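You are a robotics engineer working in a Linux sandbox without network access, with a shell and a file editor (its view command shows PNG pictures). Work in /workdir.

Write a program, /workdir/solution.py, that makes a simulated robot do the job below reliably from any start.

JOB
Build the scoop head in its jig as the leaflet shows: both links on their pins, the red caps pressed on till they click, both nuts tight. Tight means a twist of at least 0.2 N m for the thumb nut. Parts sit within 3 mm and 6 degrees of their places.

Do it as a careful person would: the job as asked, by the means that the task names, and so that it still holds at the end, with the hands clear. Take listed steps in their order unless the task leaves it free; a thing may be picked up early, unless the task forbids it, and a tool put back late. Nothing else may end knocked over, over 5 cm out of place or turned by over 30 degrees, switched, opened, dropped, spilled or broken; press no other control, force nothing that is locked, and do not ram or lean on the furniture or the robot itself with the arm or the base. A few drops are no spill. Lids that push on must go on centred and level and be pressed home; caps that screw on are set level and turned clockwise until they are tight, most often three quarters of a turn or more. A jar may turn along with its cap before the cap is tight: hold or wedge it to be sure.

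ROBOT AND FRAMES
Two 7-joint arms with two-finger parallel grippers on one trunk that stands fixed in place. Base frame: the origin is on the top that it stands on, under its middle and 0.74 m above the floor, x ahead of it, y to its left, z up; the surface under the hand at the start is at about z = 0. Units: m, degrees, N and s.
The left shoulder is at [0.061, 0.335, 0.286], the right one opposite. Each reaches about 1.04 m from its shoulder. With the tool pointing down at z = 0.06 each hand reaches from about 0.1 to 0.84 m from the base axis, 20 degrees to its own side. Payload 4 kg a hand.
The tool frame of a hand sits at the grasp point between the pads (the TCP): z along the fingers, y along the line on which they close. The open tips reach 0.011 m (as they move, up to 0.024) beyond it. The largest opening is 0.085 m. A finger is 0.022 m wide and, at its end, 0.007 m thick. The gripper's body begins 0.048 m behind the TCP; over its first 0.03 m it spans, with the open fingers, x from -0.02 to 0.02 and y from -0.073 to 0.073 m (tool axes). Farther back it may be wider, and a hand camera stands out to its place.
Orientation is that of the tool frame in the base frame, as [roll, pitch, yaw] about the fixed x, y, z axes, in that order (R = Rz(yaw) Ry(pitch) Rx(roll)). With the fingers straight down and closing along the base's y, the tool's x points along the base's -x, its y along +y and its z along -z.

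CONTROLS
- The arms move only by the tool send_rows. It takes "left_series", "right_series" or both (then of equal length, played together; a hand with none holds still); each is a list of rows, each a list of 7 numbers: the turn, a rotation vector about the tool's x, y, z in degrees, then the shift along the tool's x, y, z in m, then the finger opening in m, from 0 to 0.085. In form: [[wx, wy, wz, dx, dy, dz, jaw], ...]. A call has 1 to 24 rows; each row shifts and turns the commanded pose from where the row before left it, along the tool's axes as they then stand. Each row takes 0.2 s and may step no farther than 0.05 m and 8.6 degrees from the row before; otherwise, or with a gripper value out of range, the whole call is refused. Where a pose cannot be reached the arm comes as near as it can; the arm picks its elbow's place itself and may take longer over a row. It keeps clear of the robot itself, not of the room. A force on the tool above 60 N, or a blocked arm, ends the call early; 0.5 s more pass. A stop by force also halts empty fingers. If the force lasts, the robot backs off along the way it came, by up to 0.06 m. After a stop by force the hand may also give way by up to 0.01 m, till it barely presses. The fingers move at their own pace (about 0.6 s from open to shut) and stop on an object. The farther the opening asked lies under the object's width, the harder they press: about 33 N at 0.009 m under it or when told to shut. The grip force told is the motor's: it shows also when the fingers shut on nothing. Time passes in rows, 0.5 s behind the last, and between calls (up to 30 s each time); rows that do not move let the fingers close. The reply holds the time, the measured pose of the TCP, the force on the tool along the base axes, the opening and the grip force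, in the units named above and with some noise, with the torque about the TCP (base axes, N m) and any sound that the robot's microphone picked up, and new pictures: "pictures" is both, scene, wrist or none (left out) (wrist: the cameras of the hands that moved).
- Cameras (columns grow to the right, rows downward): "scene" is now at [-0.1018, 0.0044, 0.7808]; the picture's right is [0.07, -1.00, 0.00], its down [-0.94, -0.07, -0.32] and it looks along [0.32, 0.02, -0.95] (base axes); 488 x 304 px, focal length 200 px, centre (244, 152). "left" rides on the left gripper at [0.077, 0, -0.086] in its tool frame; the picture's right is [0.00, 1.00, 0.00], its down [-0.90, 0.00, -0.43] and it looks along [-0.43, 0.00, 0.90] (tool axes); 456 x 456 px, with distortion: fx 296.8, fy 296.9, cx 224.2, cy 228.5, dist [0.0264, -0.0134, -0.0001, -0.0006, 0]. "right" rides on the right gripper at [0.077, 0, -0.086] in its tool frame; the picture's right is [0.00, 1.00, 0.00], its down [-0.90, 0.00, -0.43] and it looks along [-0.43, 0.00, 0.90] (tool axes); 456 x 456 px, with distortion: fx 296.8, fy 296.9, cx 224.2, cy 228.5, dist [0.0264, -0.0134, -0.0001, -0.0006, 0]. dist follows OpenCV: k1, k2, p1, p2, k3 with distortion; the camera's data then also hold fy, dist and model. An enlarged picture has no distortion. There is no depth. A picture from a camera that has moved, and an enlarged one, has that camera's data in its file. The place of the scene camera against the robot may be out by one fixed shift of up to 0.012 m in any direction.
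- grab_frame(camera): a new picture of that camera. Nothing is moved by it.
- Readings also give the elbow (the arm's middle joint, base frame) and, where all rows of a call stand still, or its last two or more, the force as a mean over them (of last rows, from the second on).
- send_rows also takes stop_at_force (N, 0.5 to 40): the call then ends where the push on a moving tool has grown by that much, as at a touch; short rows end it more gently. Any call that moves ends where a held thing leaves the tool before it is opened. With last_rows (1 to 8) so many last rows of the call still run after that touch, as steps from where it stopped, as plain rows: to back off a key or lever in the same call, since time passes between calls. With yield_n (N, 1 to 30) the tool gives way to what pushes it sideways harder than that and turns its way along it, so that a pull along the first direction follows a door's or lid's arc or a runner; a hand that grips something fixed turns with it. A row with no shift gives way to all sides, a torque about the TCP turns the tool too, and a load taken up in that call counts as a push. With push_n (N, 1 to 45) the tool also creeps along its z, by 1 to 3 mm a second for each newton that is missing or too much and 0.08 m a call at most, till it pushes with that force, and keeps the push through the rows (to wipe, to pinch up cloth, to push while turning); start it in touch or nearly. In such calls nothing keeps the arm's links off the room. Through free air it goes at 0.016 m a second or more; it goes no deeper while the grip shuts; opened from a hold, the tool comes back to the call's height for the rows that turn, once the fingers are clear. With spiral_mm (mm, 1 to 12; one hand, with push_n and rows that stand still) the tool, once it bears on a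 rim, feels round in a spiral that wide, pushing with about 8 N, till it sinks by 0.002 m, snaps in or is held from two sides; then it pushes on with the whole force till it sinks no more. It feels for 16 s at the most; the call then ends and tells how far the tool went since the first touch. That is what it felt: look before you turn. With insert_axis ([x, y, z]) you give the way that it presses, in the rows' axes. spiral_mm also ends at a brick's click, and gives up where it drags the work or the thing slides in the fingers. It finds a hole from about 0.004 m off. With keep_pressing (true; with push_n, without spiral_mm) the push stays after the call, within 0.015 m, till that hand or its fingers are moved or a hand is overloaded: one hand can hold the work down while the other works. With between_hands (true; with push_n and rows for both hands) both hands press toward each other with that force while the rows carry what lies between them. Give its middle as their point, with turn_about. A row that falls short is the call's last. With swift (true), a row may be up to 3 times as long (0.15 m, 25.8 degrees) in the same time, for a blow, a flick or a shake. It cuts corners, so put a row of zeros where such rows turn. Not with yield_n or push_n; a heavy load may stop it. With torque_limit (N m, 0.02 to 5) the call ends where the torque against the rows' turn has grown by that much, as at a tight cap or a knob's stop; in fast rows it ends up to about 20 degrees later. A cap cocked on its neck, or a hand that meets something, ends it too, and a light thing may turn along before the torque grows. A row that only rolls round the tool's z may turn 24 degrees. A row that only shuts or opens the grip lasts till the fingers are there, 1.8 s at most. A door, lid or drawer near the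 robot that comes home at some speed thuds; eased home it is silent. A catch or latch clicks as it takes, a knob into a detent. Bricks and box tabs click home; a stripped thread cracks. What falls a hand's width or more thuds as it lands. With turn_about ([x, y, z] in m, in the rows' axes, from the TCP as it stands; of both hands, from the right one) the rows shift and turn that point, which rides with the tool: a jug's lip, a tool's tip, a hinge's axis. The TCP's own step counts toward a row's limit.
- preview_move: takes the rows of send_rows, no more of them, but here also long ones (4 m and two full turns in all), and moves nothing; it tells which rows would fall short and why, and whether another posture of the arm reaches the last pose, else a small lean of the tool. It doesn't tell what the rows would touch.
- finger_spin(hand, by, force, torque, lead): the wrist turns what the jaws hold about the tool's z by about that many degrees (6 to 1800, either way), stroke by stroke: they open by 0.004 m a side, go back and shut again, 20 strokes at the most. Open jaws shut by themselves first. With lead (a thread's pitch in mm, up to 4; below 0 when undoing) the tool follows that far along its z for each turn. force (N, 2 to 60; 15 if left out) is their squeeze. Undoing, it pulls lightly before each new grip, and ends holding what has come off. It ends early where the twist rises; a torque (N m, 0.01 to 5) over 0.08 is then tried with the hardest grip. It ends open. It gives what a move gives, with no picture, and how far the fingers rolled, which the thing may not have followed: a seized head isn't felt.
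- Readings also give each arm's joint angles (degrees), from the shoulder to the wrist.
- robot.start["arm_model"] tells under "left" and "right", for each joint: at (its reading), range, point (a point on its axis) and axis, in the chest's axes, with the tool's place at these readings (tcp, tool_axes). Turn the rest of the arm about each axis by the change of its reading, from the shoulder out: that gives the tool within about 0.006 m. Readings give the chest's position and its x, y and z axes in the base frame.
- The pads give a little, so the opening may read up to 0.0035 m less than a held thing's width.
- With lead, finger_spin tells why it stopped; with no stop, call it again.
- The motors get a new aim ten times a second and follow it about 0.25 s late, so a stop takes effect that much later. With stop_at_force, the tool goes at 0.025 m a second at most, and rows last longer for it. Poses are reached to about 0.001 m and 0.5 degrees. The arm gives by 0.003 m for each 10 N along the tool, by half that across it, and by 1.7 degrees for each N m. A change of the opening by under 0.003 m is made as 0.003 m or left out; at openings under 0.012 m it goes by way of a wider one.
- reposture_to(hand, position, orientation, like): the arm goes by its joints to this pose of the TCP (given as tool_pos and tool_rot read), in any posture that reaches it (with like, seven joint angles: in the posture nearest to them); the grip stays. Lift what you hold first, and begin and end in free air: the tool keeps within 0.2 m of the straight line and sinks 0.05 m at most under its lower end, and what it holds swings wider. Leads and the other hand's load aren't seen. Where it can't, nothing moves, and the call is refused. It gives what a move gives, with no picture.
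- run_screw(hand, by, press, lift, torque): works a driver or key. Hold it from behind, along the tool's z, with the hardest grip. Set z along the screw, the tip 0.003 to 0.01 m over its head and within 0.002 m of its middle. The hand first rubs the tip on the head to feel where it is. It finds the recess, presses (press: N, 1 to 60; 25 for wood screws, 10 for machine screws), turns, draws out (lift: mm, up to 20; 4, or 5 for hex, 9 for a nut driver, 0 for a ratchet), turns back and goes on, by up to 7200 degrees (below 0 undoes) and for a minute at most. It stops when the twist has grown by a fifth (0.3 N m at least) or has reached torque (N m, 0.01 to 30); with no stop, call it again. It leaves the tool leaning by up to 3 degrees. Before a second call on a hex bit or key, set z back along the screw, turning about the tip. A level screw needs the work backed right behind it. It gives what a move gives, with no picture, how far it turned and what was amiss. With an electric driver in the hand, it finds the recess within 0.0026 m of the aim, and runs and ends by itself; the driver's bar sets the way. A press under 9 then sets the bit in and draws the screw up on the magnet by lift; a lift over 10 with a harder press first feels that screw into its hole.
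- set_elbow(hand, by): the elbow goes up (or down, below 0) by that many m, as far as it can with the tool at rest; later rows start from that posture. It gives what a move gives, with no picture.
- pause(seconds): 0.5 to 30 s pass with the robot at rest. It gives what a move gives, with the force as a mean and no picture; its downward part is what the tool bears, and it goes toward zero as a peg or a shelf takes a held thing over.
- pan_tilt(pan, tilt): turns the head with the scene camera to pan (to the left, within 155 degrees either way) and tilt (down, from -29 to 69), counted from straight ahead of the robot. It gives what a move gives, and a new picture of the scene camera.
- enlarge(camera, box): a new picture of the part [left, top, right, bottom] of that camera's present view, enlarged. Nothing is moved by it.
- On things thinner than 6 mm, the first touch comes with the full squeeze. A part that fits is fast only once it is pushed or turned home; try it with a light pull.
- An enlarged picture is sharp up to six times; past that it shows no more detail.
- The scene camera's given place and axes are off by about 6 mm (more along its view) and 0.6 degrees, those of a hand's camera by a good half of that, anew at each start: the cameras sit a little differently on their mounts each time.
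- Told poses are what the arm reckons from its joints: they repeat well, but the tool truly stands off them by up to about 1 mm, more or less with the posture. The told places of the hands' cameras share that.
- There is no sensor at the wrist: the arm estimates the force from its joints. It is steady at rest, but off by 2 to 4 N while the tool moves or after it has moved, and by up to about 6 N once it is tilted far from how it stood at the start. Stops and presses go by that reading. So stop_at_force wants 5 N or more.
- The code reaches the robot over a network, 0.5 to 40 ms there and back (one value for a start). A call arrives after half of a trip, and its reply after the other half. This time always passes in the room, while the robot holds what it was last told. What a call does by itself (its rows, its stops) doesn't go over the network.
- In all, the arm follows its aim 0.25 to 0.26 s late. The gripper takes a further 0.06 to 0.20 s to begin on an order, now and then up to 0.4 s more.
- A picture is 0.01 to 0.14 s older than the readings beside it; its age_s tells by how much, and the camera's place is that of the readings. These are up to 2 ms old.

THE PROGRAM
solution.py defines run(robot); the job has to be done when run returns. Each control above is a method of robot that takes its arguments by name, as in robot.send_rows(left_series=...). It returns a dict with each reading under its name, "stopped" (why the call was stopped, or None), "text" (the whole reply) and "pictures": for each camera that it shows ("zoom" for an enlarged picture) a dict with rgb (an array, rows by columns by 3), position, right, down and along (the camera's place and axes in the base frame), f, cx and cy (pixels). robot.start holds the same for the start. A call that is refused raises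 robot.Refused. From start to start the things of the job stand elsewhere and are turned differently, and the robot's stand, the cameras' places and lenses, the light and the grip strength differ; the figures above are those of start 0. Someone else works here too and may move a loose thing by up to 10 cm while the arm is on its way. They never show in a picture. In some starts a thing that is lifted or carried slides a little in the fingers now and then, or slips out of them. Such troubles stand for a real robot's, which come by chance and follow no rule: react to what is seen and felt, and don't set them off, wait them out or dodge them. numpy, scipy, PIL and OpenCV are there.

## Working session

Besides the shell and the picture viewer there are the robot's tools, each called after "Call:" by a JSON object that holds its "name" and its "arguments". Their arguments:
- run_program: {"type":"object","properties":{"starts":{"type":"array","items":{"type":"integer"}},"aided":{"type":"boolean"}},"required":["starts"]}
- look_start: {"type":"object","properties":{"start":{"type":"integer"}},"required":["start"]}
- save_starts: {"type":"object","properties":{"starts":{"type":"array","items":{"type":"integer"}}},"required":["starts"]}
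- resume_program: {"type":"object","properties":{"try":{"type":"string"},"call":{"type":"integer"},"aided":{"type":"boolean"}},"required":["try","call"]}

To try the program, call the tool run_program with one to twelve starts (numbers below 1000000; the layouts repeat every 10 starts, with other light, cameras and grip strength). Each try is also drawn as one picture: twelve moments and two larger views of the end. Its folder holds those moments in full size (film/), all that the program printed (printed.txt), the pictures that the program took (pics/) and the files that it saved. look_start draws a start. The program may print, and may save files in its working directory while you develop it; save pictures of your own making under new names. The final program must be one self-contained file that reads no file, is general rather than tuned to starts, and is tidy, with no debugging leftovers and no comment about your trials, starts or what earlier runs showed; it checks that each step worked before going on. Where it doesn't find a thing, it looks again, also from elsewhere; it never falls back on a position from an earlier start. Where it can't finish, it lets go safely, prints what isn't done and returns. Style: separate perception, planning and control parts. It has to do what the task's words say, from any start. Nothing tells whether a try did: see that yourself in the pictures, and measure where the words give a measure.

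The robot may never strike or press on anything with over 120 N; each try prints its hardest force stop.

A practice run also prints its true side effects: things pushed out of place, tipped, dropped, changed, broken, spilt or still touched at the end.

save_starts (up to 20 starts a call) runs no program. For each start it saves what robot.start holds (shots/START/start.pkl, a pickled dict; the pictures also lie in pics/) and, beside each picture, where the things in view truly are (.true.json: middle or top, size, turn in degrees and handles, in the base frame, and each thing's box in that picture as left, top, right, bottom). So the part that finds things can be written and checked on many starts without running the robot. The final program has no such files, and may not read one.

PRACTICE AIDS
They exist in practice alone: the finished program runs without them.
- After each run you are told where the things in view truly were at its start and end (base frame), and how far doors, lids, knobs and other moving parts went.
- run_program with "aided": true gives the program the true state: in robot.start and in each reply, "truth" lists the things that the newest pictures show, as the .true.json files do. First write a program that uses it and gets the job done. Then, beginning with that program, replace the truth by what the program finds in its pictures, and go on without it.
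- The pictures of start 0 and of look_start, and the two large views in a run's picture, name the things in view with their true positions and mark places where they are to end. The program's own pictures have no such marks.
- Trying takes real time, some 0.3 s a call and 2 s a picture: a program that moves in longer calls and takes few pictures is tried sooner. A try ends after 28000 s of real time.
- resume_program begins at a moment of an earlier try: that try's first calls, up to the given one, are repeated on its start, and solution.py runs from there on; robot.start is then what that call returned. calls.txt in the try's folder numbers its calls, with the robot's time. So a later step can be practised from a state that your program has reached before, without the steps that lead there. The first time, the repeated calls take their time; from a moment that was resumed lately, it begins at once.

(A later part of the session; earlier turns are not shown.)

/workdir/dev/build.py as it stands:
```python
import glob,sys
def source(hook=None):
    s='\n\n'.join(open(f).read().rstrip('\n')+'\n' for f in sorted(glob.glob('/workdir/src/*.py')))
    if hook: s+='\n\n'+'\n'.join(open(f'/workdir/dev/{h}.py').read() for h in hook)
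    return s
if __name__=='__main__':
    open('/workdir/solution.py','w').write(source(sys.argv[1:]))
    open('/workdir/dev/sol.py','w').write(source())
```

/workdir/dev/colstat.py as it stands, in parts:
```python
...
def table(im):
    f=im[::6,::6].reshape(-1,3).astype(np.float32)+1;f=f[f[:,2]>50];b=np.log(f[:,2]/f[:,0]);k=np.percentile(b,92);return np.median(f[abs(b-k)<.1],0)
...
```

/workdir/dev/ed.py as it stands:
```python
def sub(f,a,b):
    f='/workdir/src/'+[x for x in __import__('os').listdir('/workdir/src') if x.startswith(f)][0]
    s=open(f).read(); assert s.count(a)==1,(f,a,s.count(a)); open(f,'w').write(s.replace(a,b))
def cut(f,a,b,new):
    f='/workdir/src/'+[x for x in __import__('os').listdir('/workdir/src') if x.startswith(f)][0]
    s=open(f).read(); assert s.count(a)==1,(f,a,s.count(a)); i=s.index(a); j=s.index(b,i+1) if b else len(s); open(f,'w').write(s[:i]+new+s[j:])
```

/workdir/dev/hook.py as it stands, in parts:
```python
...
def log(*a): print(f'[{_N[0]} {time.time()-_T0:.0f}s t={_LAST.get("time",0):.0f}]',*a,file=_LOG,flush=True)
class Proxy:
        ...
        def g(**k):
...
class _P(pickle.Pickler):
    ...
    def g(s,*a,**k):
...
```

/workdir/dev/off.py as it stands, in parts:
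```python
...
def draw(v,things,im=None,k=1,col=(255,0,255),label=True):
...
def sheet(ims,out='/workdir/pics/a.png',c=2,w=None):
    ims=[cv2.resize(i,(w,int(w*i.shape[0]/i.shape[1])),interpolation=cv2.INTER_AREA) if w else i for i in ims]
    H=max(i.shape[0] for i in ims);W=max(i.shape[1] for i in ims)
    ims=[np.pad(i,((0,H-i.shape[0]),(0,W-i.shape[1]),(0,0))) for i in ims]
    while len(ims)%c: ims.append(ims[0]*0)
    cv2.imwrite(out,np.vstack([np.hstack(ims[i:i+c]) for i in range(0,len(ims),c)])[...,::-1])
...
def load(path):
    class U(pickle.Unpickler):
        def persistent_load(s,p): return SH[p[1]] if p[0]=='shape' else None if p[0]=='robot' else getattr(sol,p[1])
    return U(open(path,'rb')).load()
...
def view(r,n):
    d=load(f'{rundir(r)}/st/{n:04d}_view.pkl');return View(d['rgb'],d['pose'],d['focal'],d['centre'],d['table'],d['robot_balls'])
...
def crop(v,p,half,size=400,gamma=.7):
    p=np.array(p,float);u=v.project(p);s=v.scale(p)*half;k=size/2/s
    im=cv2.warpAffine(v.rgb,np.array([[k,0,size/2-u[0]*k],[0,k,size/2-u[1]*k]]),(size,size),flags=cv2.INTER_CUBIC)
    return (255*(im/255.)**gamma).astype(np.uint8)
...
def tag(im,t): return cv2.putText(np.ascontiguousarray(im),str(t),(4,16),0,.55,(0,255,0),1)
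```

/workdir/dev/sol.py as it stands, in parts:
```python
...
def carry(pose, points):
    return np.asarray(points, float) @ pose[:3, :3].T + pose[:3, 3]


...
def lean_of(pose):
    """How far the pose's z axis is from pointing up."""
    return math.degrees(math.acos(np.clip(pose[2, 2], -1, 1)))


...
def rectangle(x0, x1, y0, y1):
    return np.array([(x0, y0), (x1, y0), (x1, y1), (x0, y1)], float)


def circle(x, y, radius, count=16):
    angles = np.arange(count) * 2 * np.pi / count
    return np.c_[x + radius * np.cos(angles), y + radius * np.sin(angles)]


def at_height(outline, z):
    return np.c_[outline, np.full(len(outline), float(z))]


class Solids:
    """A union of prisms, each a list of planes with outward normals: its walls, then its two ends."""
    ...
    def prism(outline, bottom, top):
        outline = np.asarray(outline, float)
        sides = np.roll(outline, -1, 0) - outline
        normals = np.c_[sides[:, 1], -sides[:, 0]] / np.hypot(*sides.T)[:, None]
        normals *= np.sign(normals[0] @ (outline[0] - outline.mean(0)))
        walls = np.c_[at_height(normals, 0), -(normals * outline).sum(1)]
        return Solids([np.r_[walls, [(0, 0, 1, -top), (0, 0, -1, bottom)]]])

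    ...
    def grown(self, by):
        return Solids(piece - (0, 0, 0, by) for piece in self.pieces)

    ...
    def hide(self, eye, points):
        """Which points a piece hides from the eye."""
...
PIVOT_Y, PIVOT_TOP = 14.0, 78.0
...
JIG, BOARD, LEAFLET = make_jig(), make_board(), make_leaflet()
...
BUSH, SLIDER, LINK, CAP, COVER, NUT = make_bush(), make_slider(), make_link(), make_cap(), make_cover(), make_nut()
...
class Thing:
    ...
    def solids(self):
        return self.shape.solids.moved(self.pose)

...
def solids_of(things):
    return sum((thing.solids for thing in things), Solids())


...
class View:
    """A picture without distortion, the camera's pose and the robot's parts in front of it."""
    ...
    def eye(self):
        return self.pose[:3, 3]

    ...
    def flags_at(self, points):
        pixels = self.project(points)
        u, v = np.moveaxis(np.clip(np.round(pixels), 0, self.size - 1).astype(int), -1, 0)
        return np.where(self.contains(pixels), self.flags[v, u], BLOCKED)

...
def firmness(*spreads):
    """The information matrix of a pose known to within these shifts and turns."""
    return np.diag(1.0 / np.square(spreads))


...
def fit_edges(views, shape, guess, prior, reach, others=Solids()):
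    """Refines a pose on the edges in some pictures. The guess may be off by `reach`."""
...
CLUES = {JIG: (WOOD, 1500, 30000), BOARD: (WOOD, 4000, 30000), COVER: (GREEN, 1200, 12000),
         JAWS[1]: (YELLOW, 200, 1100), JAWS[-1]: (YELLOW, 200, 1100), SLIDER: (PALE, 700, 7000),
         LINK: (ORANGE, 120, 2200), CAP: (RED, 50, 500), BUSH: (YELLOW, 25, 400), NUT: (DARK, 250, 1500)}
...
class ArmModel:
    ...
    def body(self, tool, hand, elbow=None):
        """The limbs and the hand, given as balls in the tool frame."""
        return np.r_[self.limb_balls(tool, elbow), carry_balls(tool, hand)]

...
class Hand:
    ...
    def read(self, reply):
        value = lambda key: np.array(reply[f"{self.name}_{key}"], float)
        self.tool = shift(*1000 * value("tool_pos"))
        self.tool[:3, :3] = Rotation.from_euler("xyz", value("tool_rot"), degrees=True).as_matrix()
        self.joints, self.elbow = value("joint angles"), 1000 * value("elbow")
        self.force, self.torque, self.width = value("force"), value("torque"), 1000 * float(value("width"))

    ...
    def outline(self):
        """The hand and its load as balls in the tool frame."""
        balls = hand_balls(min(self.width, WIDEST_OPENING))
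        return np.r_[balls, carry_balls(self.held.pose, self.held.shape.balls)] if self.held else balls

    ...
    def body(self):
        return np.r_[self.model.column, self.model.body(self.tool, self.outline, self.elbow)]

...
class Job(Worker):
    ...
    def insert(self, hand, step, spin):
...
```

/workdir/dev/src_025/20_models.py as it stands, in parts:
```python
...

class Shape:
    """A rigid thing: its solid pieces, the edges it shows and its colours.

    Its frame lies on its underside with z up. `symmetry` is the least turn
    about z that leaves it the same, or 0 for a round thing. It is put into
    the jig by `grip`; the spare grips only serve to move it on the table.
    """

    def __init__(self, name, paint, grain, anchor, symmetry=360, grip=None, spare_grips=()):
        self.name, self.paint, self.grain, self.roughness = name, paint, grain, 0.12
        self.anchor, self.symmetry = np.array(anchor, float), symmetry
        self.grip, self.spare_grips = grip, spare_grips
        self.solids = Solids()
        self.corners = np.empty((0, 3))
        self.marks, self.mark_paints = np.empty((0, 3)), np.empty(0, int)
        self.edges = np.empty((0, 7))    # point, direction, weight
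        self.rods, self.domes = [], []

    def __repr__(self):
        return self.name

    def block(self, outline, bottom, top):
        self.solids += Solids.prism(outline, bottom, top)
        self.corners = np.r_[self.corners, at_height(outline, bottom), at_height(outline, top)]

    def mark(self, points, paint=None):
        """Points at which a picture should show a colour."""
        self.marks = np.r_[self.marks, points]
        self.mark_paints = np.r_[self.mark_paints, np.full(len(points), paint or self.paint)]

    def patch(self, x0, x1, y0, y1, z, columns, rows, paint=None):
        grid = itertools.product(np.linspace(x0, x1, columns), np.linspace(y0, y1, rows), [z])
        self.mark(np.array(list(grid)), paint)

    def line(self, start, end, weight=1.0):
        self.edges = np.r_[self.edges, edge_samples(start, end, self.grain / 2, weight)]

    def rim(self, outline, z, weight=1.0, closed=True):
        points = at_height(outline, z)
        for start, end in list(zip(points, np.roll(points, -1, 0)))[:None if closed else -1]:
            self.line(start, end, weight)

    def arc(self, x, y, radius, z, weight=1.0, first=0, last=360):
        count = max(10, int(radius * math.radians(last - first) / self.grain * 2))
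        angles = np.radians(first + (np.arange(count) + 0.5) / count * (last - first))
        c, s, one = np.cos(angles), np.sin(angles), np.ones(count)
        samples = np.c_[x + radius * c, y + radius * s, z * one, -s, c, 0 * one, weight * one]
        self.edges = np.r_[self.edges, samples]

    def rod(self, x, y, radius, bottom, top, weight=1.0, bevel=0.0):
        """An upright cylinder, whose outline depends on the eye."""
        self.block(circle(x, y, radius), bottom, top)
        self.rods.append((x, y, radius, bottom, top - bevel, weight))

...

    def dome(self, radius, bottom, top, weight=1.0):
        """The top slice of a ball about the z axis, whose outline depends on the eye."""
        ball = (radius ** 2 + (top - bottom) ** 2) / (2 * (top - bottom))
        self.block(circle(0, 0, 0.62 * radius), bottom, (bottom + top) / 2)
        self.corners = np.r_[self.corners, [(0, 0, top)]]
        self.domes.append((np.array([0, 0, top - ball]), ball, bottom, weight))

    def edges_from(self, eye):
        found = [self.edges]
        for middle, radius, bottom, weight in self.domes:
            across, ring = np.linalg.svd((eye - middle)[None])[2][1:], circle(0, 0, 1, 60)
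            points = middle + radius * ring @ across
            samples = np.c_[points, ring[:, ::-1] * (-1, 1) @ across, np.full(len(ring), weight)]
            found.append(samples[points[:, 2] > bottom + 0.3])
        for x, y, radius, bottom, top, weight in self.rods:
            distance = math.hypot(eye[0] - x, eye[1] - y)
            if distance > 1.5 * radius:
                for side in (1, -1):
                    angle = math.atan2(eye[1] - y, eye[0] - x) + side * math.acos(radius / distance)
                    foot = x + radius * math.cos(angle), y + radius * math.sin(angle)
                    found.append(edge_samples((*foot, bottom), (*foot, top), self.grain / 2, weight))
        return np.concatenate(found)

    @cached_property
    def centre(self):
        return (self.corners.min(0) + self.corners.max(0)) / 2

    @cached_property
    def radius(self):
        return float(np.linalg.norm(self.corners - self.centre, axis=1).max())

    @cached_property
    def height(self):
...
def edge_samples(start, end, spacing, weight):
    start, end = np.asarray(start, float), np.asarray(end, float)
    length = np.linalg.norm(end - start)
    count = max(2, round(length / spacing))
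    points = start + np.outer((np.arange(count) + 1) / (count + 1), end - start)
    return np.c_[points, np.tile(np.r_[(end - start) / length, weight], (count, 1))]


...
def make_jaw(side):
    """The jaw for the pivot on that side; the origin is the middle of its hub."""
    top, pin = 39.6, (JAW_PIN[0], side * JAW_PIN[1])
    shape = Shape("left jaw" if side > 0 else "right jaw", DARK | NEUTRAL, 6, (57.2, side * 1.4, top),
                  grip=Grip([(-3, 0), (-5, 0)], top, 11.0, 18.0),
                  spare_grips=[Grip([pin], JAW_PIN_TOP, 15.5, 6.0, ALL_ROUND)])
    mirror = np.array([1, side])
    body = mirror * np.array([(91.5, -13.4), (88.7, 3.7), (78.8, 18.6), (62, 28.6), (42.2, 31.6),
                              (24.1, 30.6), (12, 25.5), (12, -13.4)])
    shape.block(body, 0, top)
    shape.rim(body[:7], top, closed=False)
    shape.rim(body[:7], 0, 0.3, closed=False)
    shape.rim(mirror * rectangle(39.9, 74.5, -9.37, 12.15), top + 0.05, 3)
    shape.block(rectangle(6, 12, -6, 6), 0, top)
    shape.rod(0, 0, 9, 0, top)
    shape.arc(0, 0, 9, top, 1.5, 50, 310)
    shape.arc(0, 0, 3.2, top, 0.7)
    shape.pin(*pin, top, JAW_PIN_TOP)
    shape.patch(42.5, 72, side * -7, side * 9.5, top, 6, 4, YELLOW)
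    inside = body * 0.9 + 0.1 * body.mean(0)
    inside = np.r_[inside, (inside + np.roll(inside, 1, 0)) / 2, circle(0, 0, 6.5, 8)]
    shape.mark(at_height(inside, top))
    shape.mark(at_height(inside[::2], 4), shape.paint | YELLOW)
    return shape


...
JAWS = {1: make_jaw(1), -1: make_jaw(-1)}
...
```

```bash
cd /workdir; grep -h '!!' runs/027_start*/log.txt | cut -c1-150; cat > dev/drops.py <<'EOF'
from off import *
def cases():
    out=[]
    for f in sorted(glob.glob('/workdir/runs/027_*/st/*_drop.pkl')):
        r=f.split('/')[3]; shape,t,ns,jig,loose=load(f)
        out.append(dict(r=r,shape=shape,t=t,ns=ns,jig=jig,loose=loose,c=np.array(t['centre'])*1000))
    return out
if __name__=='__main__':
    ims=[]
    for i,c in enumerate(cases()):
        print(i,c['r'],c['shape'],c['c'],c['t']['tilt'],c['t']['foot_top_z'],len(c['ns']))
        if c['ns']: ims.append(tag(crop(view(c['r'],c['ns'][0][0]),c['c'],c['shape'].radius+22,200),f"{i} {c['shape']}"))
    sheet(ims,c=8)
EOF
cd dev; python3 drops.py
```

```text
[271 438s t=324]   !! Trouble the cap does not lie as it did
[271 438s t=324] !! the cap does not lie as it did
[112 190s t=138]   !! Trouble no way was found for the right arm
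[112 190s t=138] !! no way was found for the right arm
[273 463s t=352]   !! Trouble the cover slipped out
[273 463s t=352] !! the cover slipped out
[364 631s t=472]   !! Trouble no way was found to take the nut
[364 631s t=472] !! no way was found to take the nut
[452 771s t=613]   !! Trouble the nut is not where it seemed to be
[452 771s t=613] !! the nut is not where it seemed to be
[284 490s t=386]   !! Trouble the cover slipped out
[284 490s t=386] !! the cover slipped out
[356 586s t=452]   !! Trouble the nut does not lie as it did
[356 586s t=452] !! the nut does not lie as it did
0 027_start10 left jaw [87. 61. 23.] 90 [0.0, 0.046] 4
1 027_start10 right jaw [87. 61. 23.] 90 [0.0, 0.046] 4
2 027_start10 slider [387. 101.   5.] 176 [-0.008, 0.019] 4
3 027_start10 link [198.  37.  26.] 0 [0.022, 0.03] 4
4 027_start10 nut [  44. -269.   13.] 90 [-0.004, 0.031] 0
5 027_start10 cover [311.  97.  13.] 157 [0.0, 0.025] 4
6 027_start10 bush [202. 363.  10.] 0 [0.0, 0.019] 4
7 027_start10 nut [228. -81.   9.] 180 [0.0, 0.018] 4
8 027_start13 left jaw [ 269. -201.   29.] 0 [0.0, 0.058] 4
9 027_start13 right jaw [ 414. -284.   23.] 90 [0.0, 0.046] 4
10 027_start13 link [ 276. -192.    7.] 90 [0.0, 0.013] 4
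11 027_start13 nut [662.  51.   9.] 0 [0.0, 0.018] 4
12 027_start13 cap [ 457. -274.    7.] 90 [-0.003, 0.017] 4
13 027_start13 bush [411.  88.   6.] 90 [-0.002, 0.014] 4
14 027_start15 left jaw [   4. -114.   29.] 0 [0.0, 0.058] 4
15 027_start15 right jaw [112. -15.  29.] 0 [0.0, 0.058] 4
16 027_start15 slider [  45. -240.   17.] 90 [-0.006, 0.039] 4
17 027_start15 link [ 315. -162.   14.] 15 [0.0, 0.029] 4
18 027_start15 nut [-19. -76.   9.] 0 [0.0, 0.018] 4
19 027_start15 cover [ 222. -315.   26.] 0 [0.022, 0.03] 4
20 027_start15 cap [187.  55.   7.] 88 [-0.003, 0.017] 4
21 027_start15 bush [ 414. -183.   10.] 0 [0.0, 0.019] 4
22 027_start16 left jaw [ 722. -263.   23.] 90 [-0.003, 0.048] 4
23 027_start16 right jaw [ 395. -143.   29.] 0 [0.0, 0.058] 4
24 027_start16 slider [-40. -94.   9.] 0 [0.0, 0.018] 4
25 027_start16 link [ 382. -158.   18.] 80 [0.002, 0.033] 4
26 027_start16 nut [354. -11.  13.] 90 [-0.005, 0.031] 4
27 027_start16 cap [188. -38.   7.] 0 [0.0, 0.015] 3
28 027_start16 bush [197. -12.  10.] 0 [0.0, 0.019] 4
29 027_start16 nut [ 176. -486.    9.] 0 [0.0, 0.018] 4
30 027_start18 left jaw [ 401. -156.   23.] 90 [-0.003, 0.048] 4
31 027_start18 right jaw [380. -72.  21.] 152 [-0.015, 0.057] 4
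32 027_start18 slider [394.  62.   9.] 0 [0.0, 0.018] 4
33 027_start18 link [ 229. -162.   26.] 0 [0.022, 0.03] 4
34 027_start18 nut [258.  34.  29.] 51 [0.01, 0.047] 4
35 027_start18 cover [352. -53.   9.] 176 [0.0, 0.019] 4
36 027_start18 cap [408. -33.   7.] 90 [-0.001, 0.015] 4
37 027_start18 bush [128.  12.  10.] 0 [0.0, 0.019] 4
```

View /workdir/pics/a.png

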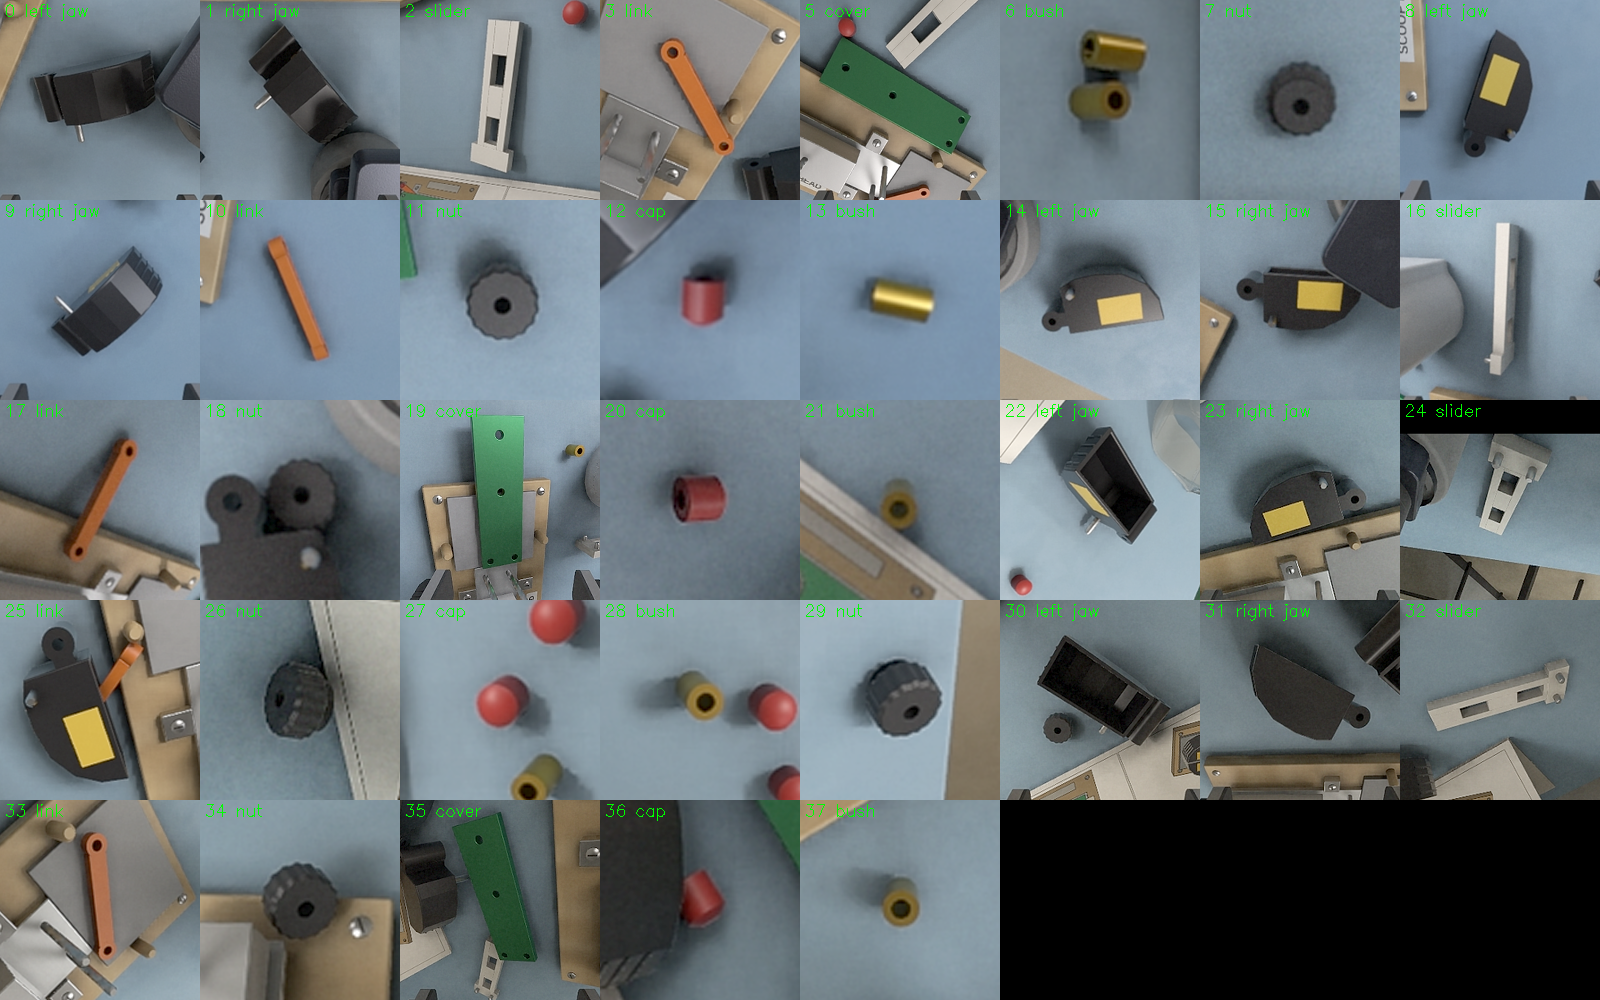

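```bash
cd /workdir; for f in runs/02[3-7]_start*/log.txt; do grep -B1 'left the tool' $f | sed -e 's/\(left\|right\) joints allow.*of: \[[^]]*\]//; s/ \+/ /g' | cut -c1-150 | sed "s|^|${f:5:11} |"; done | grep -v -- '--$'
```

```text
024_start37 [385 677s t=512] !! Trouble the cap slipped out
024_start37 [386 678s t=513] . send_rows l 2 [262.2 142.8 44.9] [179.5 24.9 -75.2] w 0.0 F [-0.5 2.6 -2.5] | stopped in row 2 (left hand): the held thing left the
025_start41 [404 834s t=518] . send_rows l 1 [ 77.8 -129.7 29.8] [ 179.9 0. -120.4] w 45.9 F [1.8 1.3 0. ] | 
025_start41 [405 836s t=520] . send_rows l 6 [ 78.4 -128.4 105. ] [-179.9 -0.4 -120.4] w 9.9 F [ 1.4 0.2 -1.2] | stopped in row 5 (left hand): the held thing left
025_start42 [246 424s t=305] . send_rows l 1 [455. 485. 49.4] [-179.9 0. 66.5] w 11.5 F [-0.1 -0.6 0.6] | 
025_start42 [247 426s t=307] . send_rows l 5 [455.3 484. 138.3] [179.9 -0.2 66.5] w 0.0 F [-0.6 -0.5 0.4] | stopped in row 5 (left hand): the held thing left the 
025_start43 [192 294s t=228] . send_rows r 13 [228.7 77.2 136.8] [-179.8 0. 80. ] w 25.9 F [ 0.3 0.2 -0.8] | 
025_start43 [193 296s t=229] . send_rows r 13 [266.4 38. 137.1] [-180. -0.1 57.1] w 0.0 F [ 1.3 0.4 -0.2] | heard: thud stopped in row 4 (right hand): the held th
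025_start43 [628 1632s t=1059] aim left back nut 
025_start43 [629 1633s t=1060] . send_rows l 4 [294.4 -92.9 141.8] [179.8 0. 12.6] w 0.0 F [ 2. -0.1 -1.5] | heard: thud stopped in row 4 (left hand): the held th
025_start45 [44 83s t=65] put_down right (58.1,-152.8,0.0 yaw 60.0 lean 0.0)
025_start45 [45 86s t=67] . send_rows r 11 [ 195.2 -400.6 167.8] [-179.9 24.3 -84.4] w 0.0 F [ 1.1 0.6 -1.1] | heard: thud stopped in row 10 (right hand): the hel
025_start45 [696 1743s t=1146] make_way -> True 4.6s
025_start45 [697 1745s t=1147] . send_rows r 10 [ 360.1 -494.2 142.8] [-180. 0.1 -171.6] w 0.0 F [ 0.9 0.4 -0.8] | heard: thud stopped in row 5 (right hand): the 
025_start47 [85 132s t=112] . send_rows l 10 [ 60. -145.5 230. ] [179.9 -0.3 10.4] w 18.1 F [-0.5 1.3 -1.1] | 
025_start47 [86 135s t=113] . send_rows l 10 [ 59.6 -145.3 230.4] [-179.9 0. 49. ] w 0.0 F [-0.1 1.1 -1. ] | heard: thud stopped in row 7 (left hand): the held th
027_start13 [271 459s t=349] . send_rows l 1 [555.3 71. 31.3] [ 179.7 0.1 -172.2] w 46.0 F [ 0.6 -0.2 -1.7] | 
027_start13 [272 461s t=351] . send_rows l 6 [553.8 72.5 132. ] [ 179.8 0.2 -172.2] w 16.3 F [ 0.1 -1. -2.5] | stopped in row 6 (left hand): the held thing left t
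027_start16 [282 486s t=384] . send_rows r 3 [ 481.5 -354. 31.3] [ 179.9 0.2 -131. ] w 44.0 F [ 0.3 0.1 -1.8] | 
027_start16 [283 488s t=384] . send_rows r 1 [ 480.8 -353.6 32.7] [ 179.6 0. -131. ] w 0.0 F [-0.9 1.5 -2.4] | stopped in row 1 (right hand): the held thing left 
027_start16 [353 639s t=501] . send_rows r 6 [ 440.5 -309. 141.9] [-179.9 0. -44.9] w 12.1 F [ 0.3 1.1 -3.8] | 
027_start16 [354 643s t=503] . send_rows r 10 [ 256.3 -108.5 154.7] [166.3 0.2 -6.4] w 0.0 F [-0.7 -0.7 -3.1] | stopped in row 10 (right hand): the held thing lef
```

```bash
cd /workdir/dev; cat > _t.py <<'EOF'
from drops import *
C=cases(); ims=[]
for i in (9,22,30,31):
    c=C[i]
    for w,n in c['ns'][:3]:
        ims.append(tag(crop(view(c['r'],n),c['c'],62,400,.5),i))
sheet(ims,c=4)
EOF
python3 _t.py
```

```text
(no output)
```

View /workdir/pics/a.png

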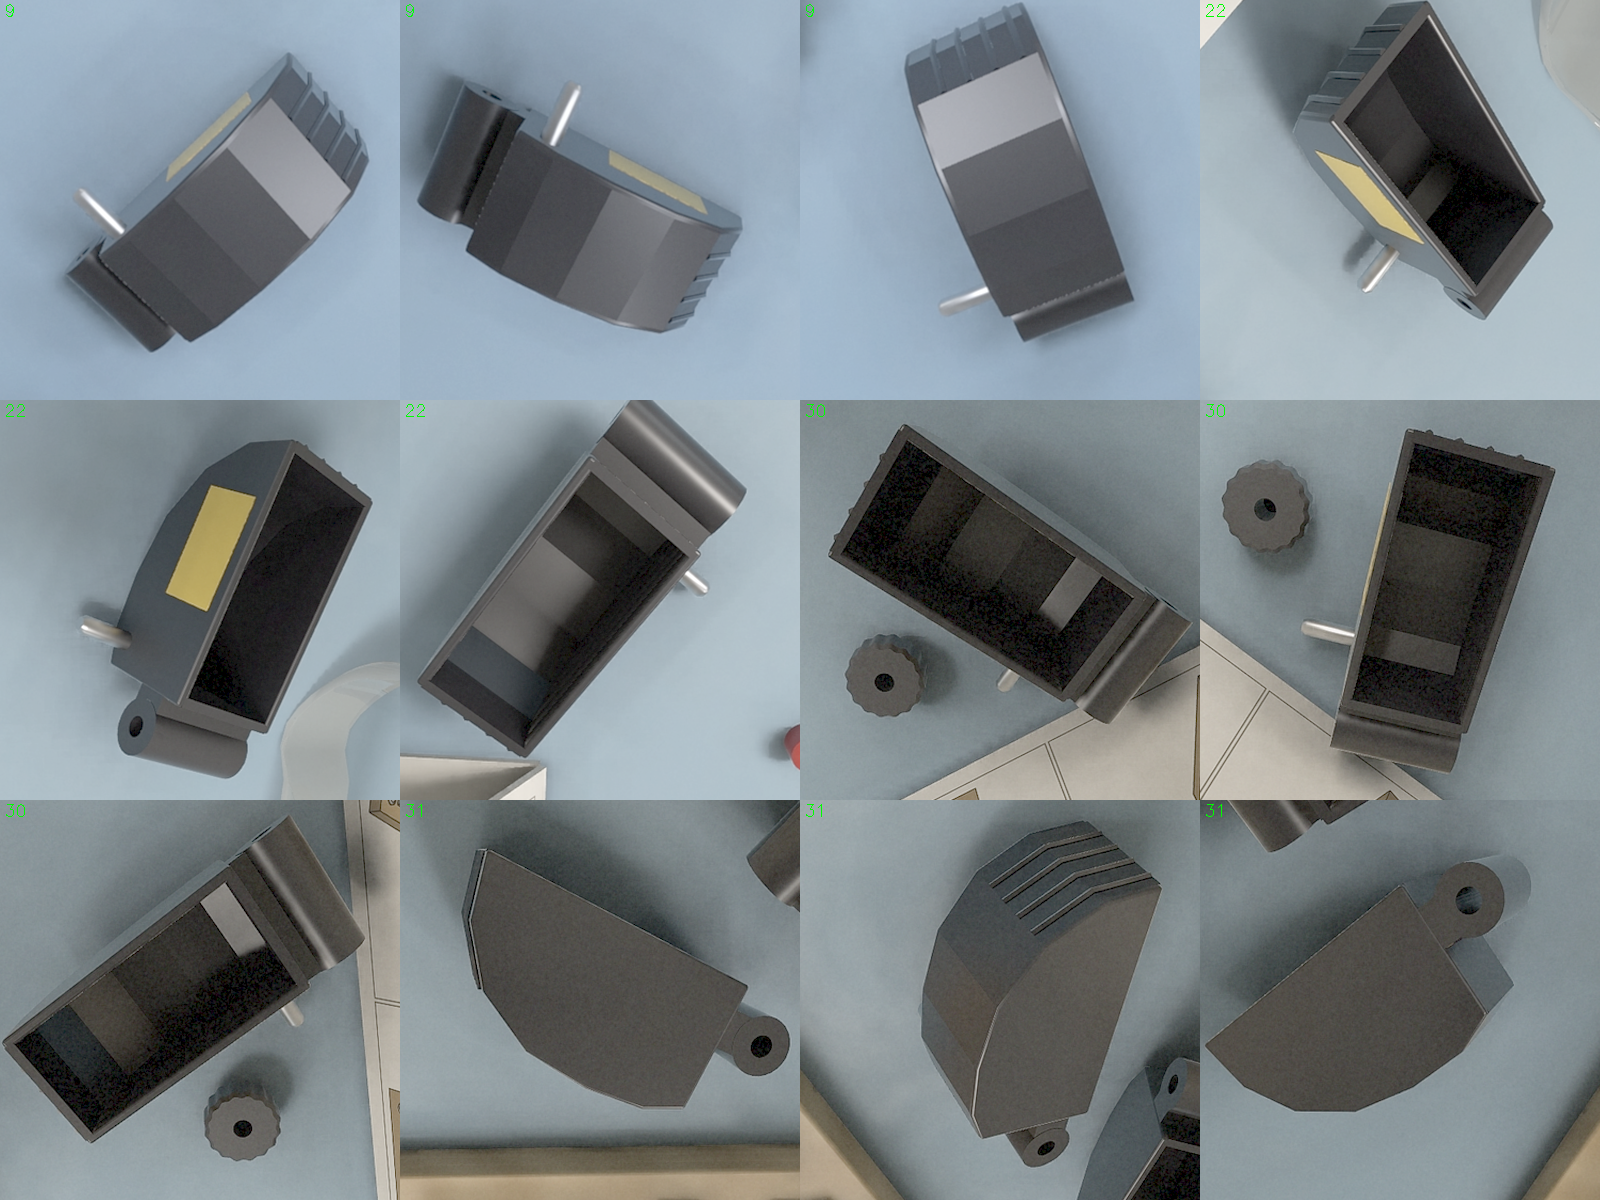

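```bash
cd /workdir/dev; cat > _e.py <<'EOF'
from ed import *
# ---- models
cut('20','class Shape:','    def mark(', '''class Shape:
    """A rigid thing: its solid pieces, the edges it shows and its colours.

    Its frame lies on its underside with z up. `symmetry` is the least turn
    about z that leaves it the same, or 0 for a round thing. It is put into
    the jig by `grip`; the spare grips only serve to move it on the table.
    """

    def __init__(self, name, paint, grain, anchor, symmetry=360, grip=None, spare_grips=()):
        self.name, self.paint, self.grain, self.roughness = name, paint, grain, 0.12
        self.anchor, self.symmetry = np.array(anchor, float), symmetry
        self.grip, self.spare_grips = grip, spare_grips
        self.reversible = False     # whether either face may be up
        self.solids = Solids()
        self.corners, self.painted_corners, self.marks = np.empty((3, 0, 3))
        self.mark_paints = np.empty(0, int)
        self.edges = np.empty((0, 7))    # point, direction, weight
        self.walls, self.domes = [], []

    def __repr__(self):
        return self.name

    def block(self, outline, bottom, top, painted=True):
        corners = np.r_[at_height(outline, bottom), at_height(outline, top)]
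        self.solids += Solids.prism(outline, bottom, top)
        self.corners = np.r_[self.corners, corners]
        if painted:
            self.painted_corners = np.r_[self.painted_corners, corners]

''')
cut('20','    def rod(','    def dome(','''    def wall(self, outline, bottom, top, weight=1.0):
        """An upright wall round a convex outline; where it turns away from the eye, it shows an edge."""
        self.walls.append((outline, Solids.prism(outline, bottom, top).pieces[0][:-2], bottom, top, weight))

    def rod(self, x, y, radius, bottom, top, weight=1.0, bevel=0.0):
        self.block(circle(x, y, radius), bottom, top, painted=not bevel)
        self.wall(circle(x, y, radius, 64), bottom, top - bevel, weight)

    def pin(self, x, y, bottom, top):
        self.rod(x, y, 2.97, bottom, top, 0.7, bevel=2)
        self.arc(x, y, 2, top)

''')
sub('20','''        self.block(circle(0, 0, 0.62 * radius), bottom, (bottom + top) / 2)
        self.corners = np.r_[self.corners, [(0, 0, top)]]
''','''        self.block(circle(0, 0, 0.62 * radius), bottom, (bottom + top) / 2)
        self.block(circle(0, 0, 0.5, 3), bottom, top)
''')
cut('20','        for x, y, radius, bottom, top, weight in self.rods:','    @cached_property\n    def centre','''        for outline, planes, bottom, top, weight in self.walls:
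            facing = planes @ (*eye, 1) > 0
            found += [edge_samples((*foot, bottom), (*foot, top), self.grain / 2, weight)
                      for foot in outline[facing != np.roll(facing, 1)]]
        edges = np.concatenate(found)
        if eye[2] < 0:
            edges[:, 6] = np.maximum(edges[:, 6], edges[:, 2] == 0)
        return edges

''')
sub('20','''    shape.rim(body[:7], 0, 0.3, closed=False)
''','''    shape.rim(body[:7], 0, 0.3, closed=False)
    shape.wall(body, 0, top, 0.5)
    for z, weight in ((top, 1), (0, 0.3)):
        shape.rim(body[[6, 7, 0]], z, weight, closed=False)
''')
EOF
grep -n "body\[" ../src/20_models.py; python3 - <<'EOF'
import sys; sys.path.insert(0,'/workdir/dev')
from off import *
print(JAWS[1].edges.shape, len(JAWS[1].corners))
EOF
grep -n "rim(body\|body = \|body=" -A1 /workdir/dev/src_024/20_models.py | head
```

```text
173:    shape.rim(body[:7], top, closed=False)
174:    shape.rim(body[:7], 0, 0.3, closed=False)
(143, 7) 88
151:    body = mirror * np.array([(91.5, -13.4), (88.7, 3.7), (78.8, 18.6), (62, 28.6), (42.2, 31.6),
152-                              (24.1, 30.6), (12, 25.5), (12, -13.4)])
--
154:    shape.rim(body[:7], top, closed=False)
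155:    shape.rim(body[:7], 0, 0.3, closed=False)
156-    shape.rim(mirror * rectangle(39.9, 74.5, -9.37, 12.15), top + 0.05, 3)
```

```bash
cd /workdir/dev; python3 - <<'EOF'
s=open('_e.py').read()
i=s.index("sub('20','''    shape.rim(body[:7], 0, 0.3")
s=s[:i]+'''sub('20',"""    shape.rim(body[:7], top, closed=False)
    shape.rim(body[:7], 0, 0.3, closed=False)
""","""    shape.rim(body, top)
    shape.rim(body, 0, 0.3)
    shape.wall(body, 0, top, 0.7)
""")
sub('20',"""    shape.arc(0, 0, 9, top, 1.5, 50, 310)
    shape.arc(0, 0, 3.2, top, 0.7)
""","""    for z, weight in ((top, 1), (0, 0.2)):
        shape.arc(0, 0, 9, z, 1.5 * weight, 50, 310)
        shape.arc(0, 0, 3.2, z, 0.7 * weight)
""")
sub('20',"""        shape.rim(rectangle(x0, x1, -6.3, 6.3), top)
""","""        shape.rim(rectangle(x0, x1, -6.3, 6.3), top)
        shape.rim(rectangle(x0, x1, -6.3, 6.3), 0, 0.2)
""")
sub('20',"""    shape.block(rectangle(-9, 9, -19.1, 19.1), 0, top)
""","""    shape.block(rectangle(-9, 9, -19.1, 19.1), 0, top)
    shape.wall(rectangle(-9, 9, -19.1, 19.1), 0, top)
    shape.wall(rectangle(-111, 0, -13.1, 13.1), 0, top)
""")
sub('20',"""        shape.block(circle(side * half, 0, 6.8), 0, top)
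        shape.arc(side * half, 0, 6.8, top, 1.5, -20 - 90 * side, 200 - 90 * side)
""","""        shape.rod(side * half, 0, 6.8, 0, top)
        shape.arc(side * half, 0, 6.8, top, 1.5, -20 - 90 * side, 200 - 90 * side)
        shape.arc(side * half, 0, 6.8, 0, 0.3, -20 - 90 * side, 200 - 90 * side)
""")
sub('20',"""    shape.rim(outline, top)
    shape.rim(outline, 0, 0.3)
    for x, y in [(0, PIVOT_Y)""","""    shape.rim(outline, top)
    shape.rim(outline, 0, 0.3)
    shape.wall(outline, 0, top)
    for x, y in [(0, PIVOT_Y)""")
sub('20',"""    shape.rod(0, 0, 6, 0, 19)
""","""    shape.reversible = True
    shape.rod(0, 0, 6, 0, 19)
""")
sub('20',"""    shape.block(rectangle(4 - half, half - 4""","""    shape.reversible = True
    shape.block(rectangle(4 - half, half - 4""")
sub('20',"""    outline = rectangle(-140, 7.9""","""    shape.reversible = True
    outline = rectangle(-140, 7.9""")
# ---- perception
sub('30',"""# ---- the table and what stands on it""",\'\'\'# ---- finding how a thing lies from its outline ------------------------------

def outline_planes(view, shape, middle, known):
    """The planes through the eye that touch the patch of the shape's colour round a point, facing outward."""
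    count, ray = 48, middle - view.eye
    ticks = np.arange(-count, count + 1) * (1.3 * shape.radius + 8) / count
    across = np.linalg.svd(ray[None])[2][1:]
    rays = ray + np.stack(np.meshgrid(ticks, ticks, indexing="ij"), -1) @ across
    flags = view.flags_at(view.eye + rays, view.colours)
    shown = flags & CLUES[shape][0] > 0 if shape not in JAWS.values() else flags & (DARK | YELLOW) > 0
    unknown = flags == BLOCKED
    unknown[shown] = solids_of(known).grown(1).hide(view.eye, view.eye + 1.6 * rays[shown])
    mask = cv2.morphologyEx((shown & ~unknown).astype(np.uint8), cv2.MORPH_OPEN, np.ones((2, 2)))
    labels = cv2.connectedComponents(mask)[1]
    nearness = np.exp(-(ticks[:, None] ** 2 + ticks ** 2) / shape.radius ** 2)
    sizes = np.bincount(labels.ravel(), (nearness * mask).ravel())
    cells = np.argwhere((sizes > 0.2 * sizes.max())[labels])
    if len(cells) < 20:
        return np.empty((0, 4))
    ways = circle(0, 0, 1, 20)
    ends = cells[(cells @ ways.T).argmax(0)]
    cut = cv2.dilate(np.pad(unknown[1:-1, 1:-1], 1, constant_values=True).astype(np.uint8), np.ones((5, 5)))
    outward, touching = ways @ across, rays[tuple(ends.T)]
    normals = outward - ray * ((outward * touching).sum(1) / (ray @ ray))[:, None]
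    normals /= np.linalg.norm(normals, axis=1)[:, None]
    return np.c_[normals, -normals @ view.eye][cut[tuple(ends.T)] == 0]


def fit_between(planes, shape, rotations, middle):
    """For each rotation, the pose that fits best between the planes, and by how much it misses them."""
    normals, corners = planes[:, :3], shape.painted_corners - shape.centre
    reach = ((normals @ rotations).astype(np.float32) @ corners.T.astype(np.float32)).max(2)
    gaps, slack = -(planes @ (*middle, 1) + reach), 0.03 * shape.radius + 0.5
    weights = np.ones_like(gaps)
    for _ in range(4):
        stiffness = np.einsum("nj,ja,jb->nab", weights, normals, normals, optimize=True) + 0.02 * np.eye(3)
        steps = np.linalg.solve(stiffness, ((weights * gaps) @ normals)[..., None])[..., 0]
        weights = 1 / (1 + ((gaps - steps @ normals.T) / slack) ** 2)
    poses = np.tile(np.eye(4), (len(rotations), 1, 1))
    poses[:, :3, :3], poses[:, :3, 3] = rotations, middle + steps - rotations @ shape.centre
    return poses, -np.log(weights).mean(1)


def outline_guesses(views, shape, middle, known, count=16):
    """Unlike poses in which the shape has about the outline that the views show round a point."""
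    planes = np.concatenate([outline_planes(view, shape, middle, known) for view in views])
    if len(planes) < 6:
        return []
    angles = itertools.product(range(0, 360, 15), range(0, 91 if shape.reversible else 181, 15),
                               range(0, shape.symmetry or 1, 15))
    rotations = Rotation.from_euler("ZYZ", list(angles), degrees=True).as_matrix()
    nudges = np.array(list(itertools.product((0, -1, 1), repeat=3)))
    misses, guesses = fit_between(planes, shape, rotations, middle)[1], []
    while len(guesses) < count and misses.min() < np.inf:
        best = rotations[misses.argmin()]
        likeness = (rotations * best)[:, :, slice(None) if shape.symmetry else slice(2, 3)].sum(1).min(1)
        misses[likeness > 0.92] = np.inf
        for size in (5, 2):
            poses, errors = fit_between(planes, shape, Rotation.from_rotvec(size * nudges, True).as_matrix() @ best, middle)
            pose = poses[errors.argmin()]
            best = pose[:3, :3]
        guesses.append(pose)
    return guesses


# ---- the table and what stands on it\'\'\')
sub('30',"""    @cached_property
    def flags(self):
        flags = colour_flags""","""    @cached_property
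    def flags(self):
        return self.colours.copy()

    @cached_property
    def colours(self):
        flags = colour_flags""")
sub('30',"""    def flags_at(self, points):""","""    def flags_at(self, points, flags=None):""")
sub('30',"""self.flags[v, u], BLOCKED)""","""(self.flags if flags is None else flags)[v, u], BLOCKED)""")
'''
open('_e.py','w').write(s)
EOF
cp -r ../src src_025b; python3 _e.py && python3 build.py && cat > t_drop.py <<'EOF'
import os; os.environ['OMP_NUM_THREADS']='1'; os.environ['OPENBLAS_NUM_THREADS']='1'
from drops import *
C=cases(); NV=int(os.environ.get('NV',3))
def one(i):
    c=C[i]; sh=c['shape']
    if not c['ns']: return None
    if i==1: sh=JAWS[1]
    rng=np.random.default_rng(i)
    views=[view(c['r'],n) for w,n in c['ns'][:NV]]
    mid=c['c']+rng.normal(0,4,3)
    jig=Thing(JIG,c['jig'])
    t=time.process_time()
    G=outline_guesses(views,sh,mid,[jig] if sh is SLIDER else [])
    t1=time.process_time()-t
    if not G: print(i,sh,'none'); return None
    spin=8 if sh.symmetry else .1
    prior=firmness(3,3,3,8,8,spin); others=jig.solids.grown(-1)
    fits=[(fit_edges(views,sh,g,prior,3,others),k) for k,g in enumerate(G)]
    fits=sorted(fits,key=lambda f:-f[0].support)
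    fits=[(fit_edges(views,sh,f.pose,prior,1.5,others),k) for f,k in fits[:6]]
    fits=sorted(fits,key=lambda f:-f[0].support)
    f,k=fits[0]; th=Thing(sh,f.pose)
    tilt=c['t']['tilt']; tilt=min(tilt,180-tilt) if sh.reversible else tilt
    alt=next((g for g,_ in fits if abs(lean_of(g.pose)-lean_of(f.pose))>20),None)
    print(i,sh,f'rank {k} sup {f.support:.2f} lean {lean_of(f.pose):.0f} true {tilt} err',th.centre-c['c'],f'low {carry(f.pose,sh.corners)[:,2].min():.1f} alt',alt and round(alt.support,2),f't {t1:.1f} {time.process_time()-t:.1f}',flush=True)
    v=views[0]; v2=View(draw(v,[th],label=False),v.pose,v.focal,v.centre,v.table,v.robot_balls)
    return tag(crop(v2,c['c'],sh.radius+10,260,1),i)
if __name__=='__main__':
    from multiprocessing import Pool
    L=[int(a) for a in sys.argv[1:]] or range(len(C))
    with Pool(2) as p: ims=p.map(one,L,1)
    sheet([i for i in ims if i is not None],c=6)
EOF
python3 t_drop.py | sort -n
```

```text
0 left jaw rank 0 sup 0.78 lean 90 true 90 err [1.3 0.5 0.8] low 0.5 alt None t 0.2 0.8
1 left jaw rank 6 sup 0.54 lean 97 true 90 err [  6.9 -13.6  -3.8] low -13.3 alt None t 0.2 0.9
2 slider rank 0 sup 0.80 lean 176 true 176 err [-1.   0.3  1.1] low 0.6 alt 0.69 t 0.1 1.1
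3 link rank 13 sup 0.70 lean 1 true 0 err [ 0.3 -0.2 -0.2] low 21.4 alt None t 0.1 0.7
5 cover rank 1 sup 0.68 lean 23 true 23 err [-0.4  0.1 -2.3] low -2.1 alt None t 0.1 0.7
6 bush rank 12 sup 0.61 lean 2 true 0 err [-0.1  0.2 -0.9] low -0.6 alt 0.35 t 0.0 0.5
7 nut rank 3 sup 0.76 lean 3 true 180 err [-0.4 -0.5 -0.6] low -1.1 alt 0.69 t 0.1 0.6
8 left jaw rank 9 sup 0.83 lean 179 true 0 err [ -1.4   0.4 -18.3] low -17.5 alt 0.29 t 0.2 0.8
9 right jaw rank 10 sup 0.37 lean 87 true 90 err [-22.2  -1.5  -3. ] low -13.7 alt 0.26 t 0.2 0.8
10 link rank 11 sup 0.76 lean 89 true 90 err [-0.3  0.  -0.1] low -0.9 alt 0.61 t 0.1 0.7
11 nut rank 5 sup 0.83 lean 4 true 0 err [ 0.3 -0.4  0.6] low 0.0 alt 0.49 t 0.1 0.6
12 cap rank 4 sup 0.80 lean 90 true 90 err [0.4 0.9 0.4] low 0.4 alt 0.5 t 0.1 0.5
13 bush rank 2 sup 0.91 lean 90 true 90 err [-0.4  0.2 -0.1] low -0.1 alt None t 0.1 0.5
14 left jaw rank 11 sup 0.74 lean 1 true 0 err [0.3 1.2 0.3] low -0.0 alt 0.28 t 0.2 0.8
15 right jaw rank 0 sup 0.76 lean 1 true 0 err [ 0.7 -0.5  0. ] low -0.1 alt 0.29 t 0.2 0.8
16 slider rank 2 sup 0.54 lean 73 true 90 err [ 0.5 -4.1  0.7] low -1.1 alt 0.48 t 0.1 1.0
17 link rank 3 sup 0.87 lean 14 true 15 err [-0.   0.9  0.2] low 0.0 alt 0.42 t 0.1 0.7
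18 nut rank 8 sup 0.55 lean 155 true 0 err [-2.3 -0.6 11.5] low 7.4 alt 0.53 t 0.1 0.6
19 cover rank 0 sup 0.84 lean 2 true 0 err [ 0.2  0.4 -0.7] low 20.2 alt 0.36 t 0.1 0.7
20 cap rank 2 sup 0.81 lean 88 true 88 err [ 0.4 -0.7 -0.4] low -0.7 alt 0.54 t 0.1 0.6
21 bush rank 1 sup 0.88 lean 0 true 0 err [ 1.  -0.1 -0.9] low -0.4 alt 0.28 t 0.1 0.5
22 left jaw rank 0 sup 0.65 lean 91 true 90 err [ 1.6 -0.4 -1.3] low -0.8 alt 0.37 t 0.2 0.9
23 right jaw rank 4 sup 0.48 lean 157 true 0 err [-4.5 -9.5 -5.6] low -7.3 alt 0.35 t 0.1 0.8
24 slider rank 1 sup 0.86 lean 180 true 0 err [-0.1 -0.4 -7.7] low -7.5 alt 0.84 t 0.1 1.0
25 link rank 3 sup 0.61 lean 79 true 80 err [ -4.4 -15.3 -23.2] low -41.7 alt 0.55 t 0.1 0.6
26 nut rank 0 sup 0.93 lean 90 true 90 err [-0.2 -0.6  1. ] low 1.0 alt 0.68 t 0.1 0.6
27 cap rank 0 sup 0.73 lean 2 true 0 err [-0.2  0.6  0.2] low -0.7 alt 0.56 t 0.1 0.5
28 bush rank 1 sup 0.70 lean 0 true 0 err [ 1.5  0.1 -1.7] low -1.3 alt 0.45 t 0.1 0.5
29 nut rank 0 sup 0.62 lean 6 true 0 err [ 0.  -0.8 -1.8] low -2.8 alt 0.47 t 0.1 0.6
30 left jaw rank 3 sup 0.78 lean 90 true 90 err [ 1.4  0.6 -1.8] low -1.9 alt None t 0.3 1.0
31 right jaw rank 0 sup 0.86 lean 153 true 152 err [ 0.4 -0.7 -1. ] low -0.8 alt 0.25 t 0.2 0.9
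32 slider rank 8 sup 0.83 lean 1 true 0 err [0.2 0.4 0.8] low 0.7 alt 0.82 t 0.1 1.1
33 link rank 3 sup 0.90 lean 0 true 0 err [ 0.1  0.2 -0.6] low 21.3 alt 0.42 t 0.1 0.7
34 nut rank 15 sup 0.89 lean 51 true 51 err [-0.8  0.6 -0.5] low 16.0 alt 0.52 t 0.1 0.6
35 cover rank 3 sup 0.94 lean 4 true 4 err [ 0.3 -0.   0. ] low -0.5 alt 0.31 t 0.1 0.7
36 cap rank 4 sup 0.63 lean 90 true 90 err [0.4 0.4 0.3] low 0.3 alt 0.47 t 0.1 0.5
37 bush rank 2 sup 0.97 lean 1 true 0 err [-0.5  0.3 -0.3] low 0.1 alt 0.29 t 0.1 0.5
```

```bash
cd /workdir/dev; cat > _t.py <<'EOF'
from drops import *
C=cases(); ims=[]
for i in (7,11,1,16,23):
    c=C[i]
    for w,n in c['ns'][:4]:
        v=view(c['r'],n); ray=(v.eye-c['c']); ray/=np.linalg.norm(ray)
        ims.append(tag(crop(v,c['c'],c['shape'].radius+6,300,.5),f'{i} {np.degrees(np.arccos(ray[2])):.0f}'))
sheet(ims,c=4)
EOF
python3 _t.py
```

```text
(no output)
```

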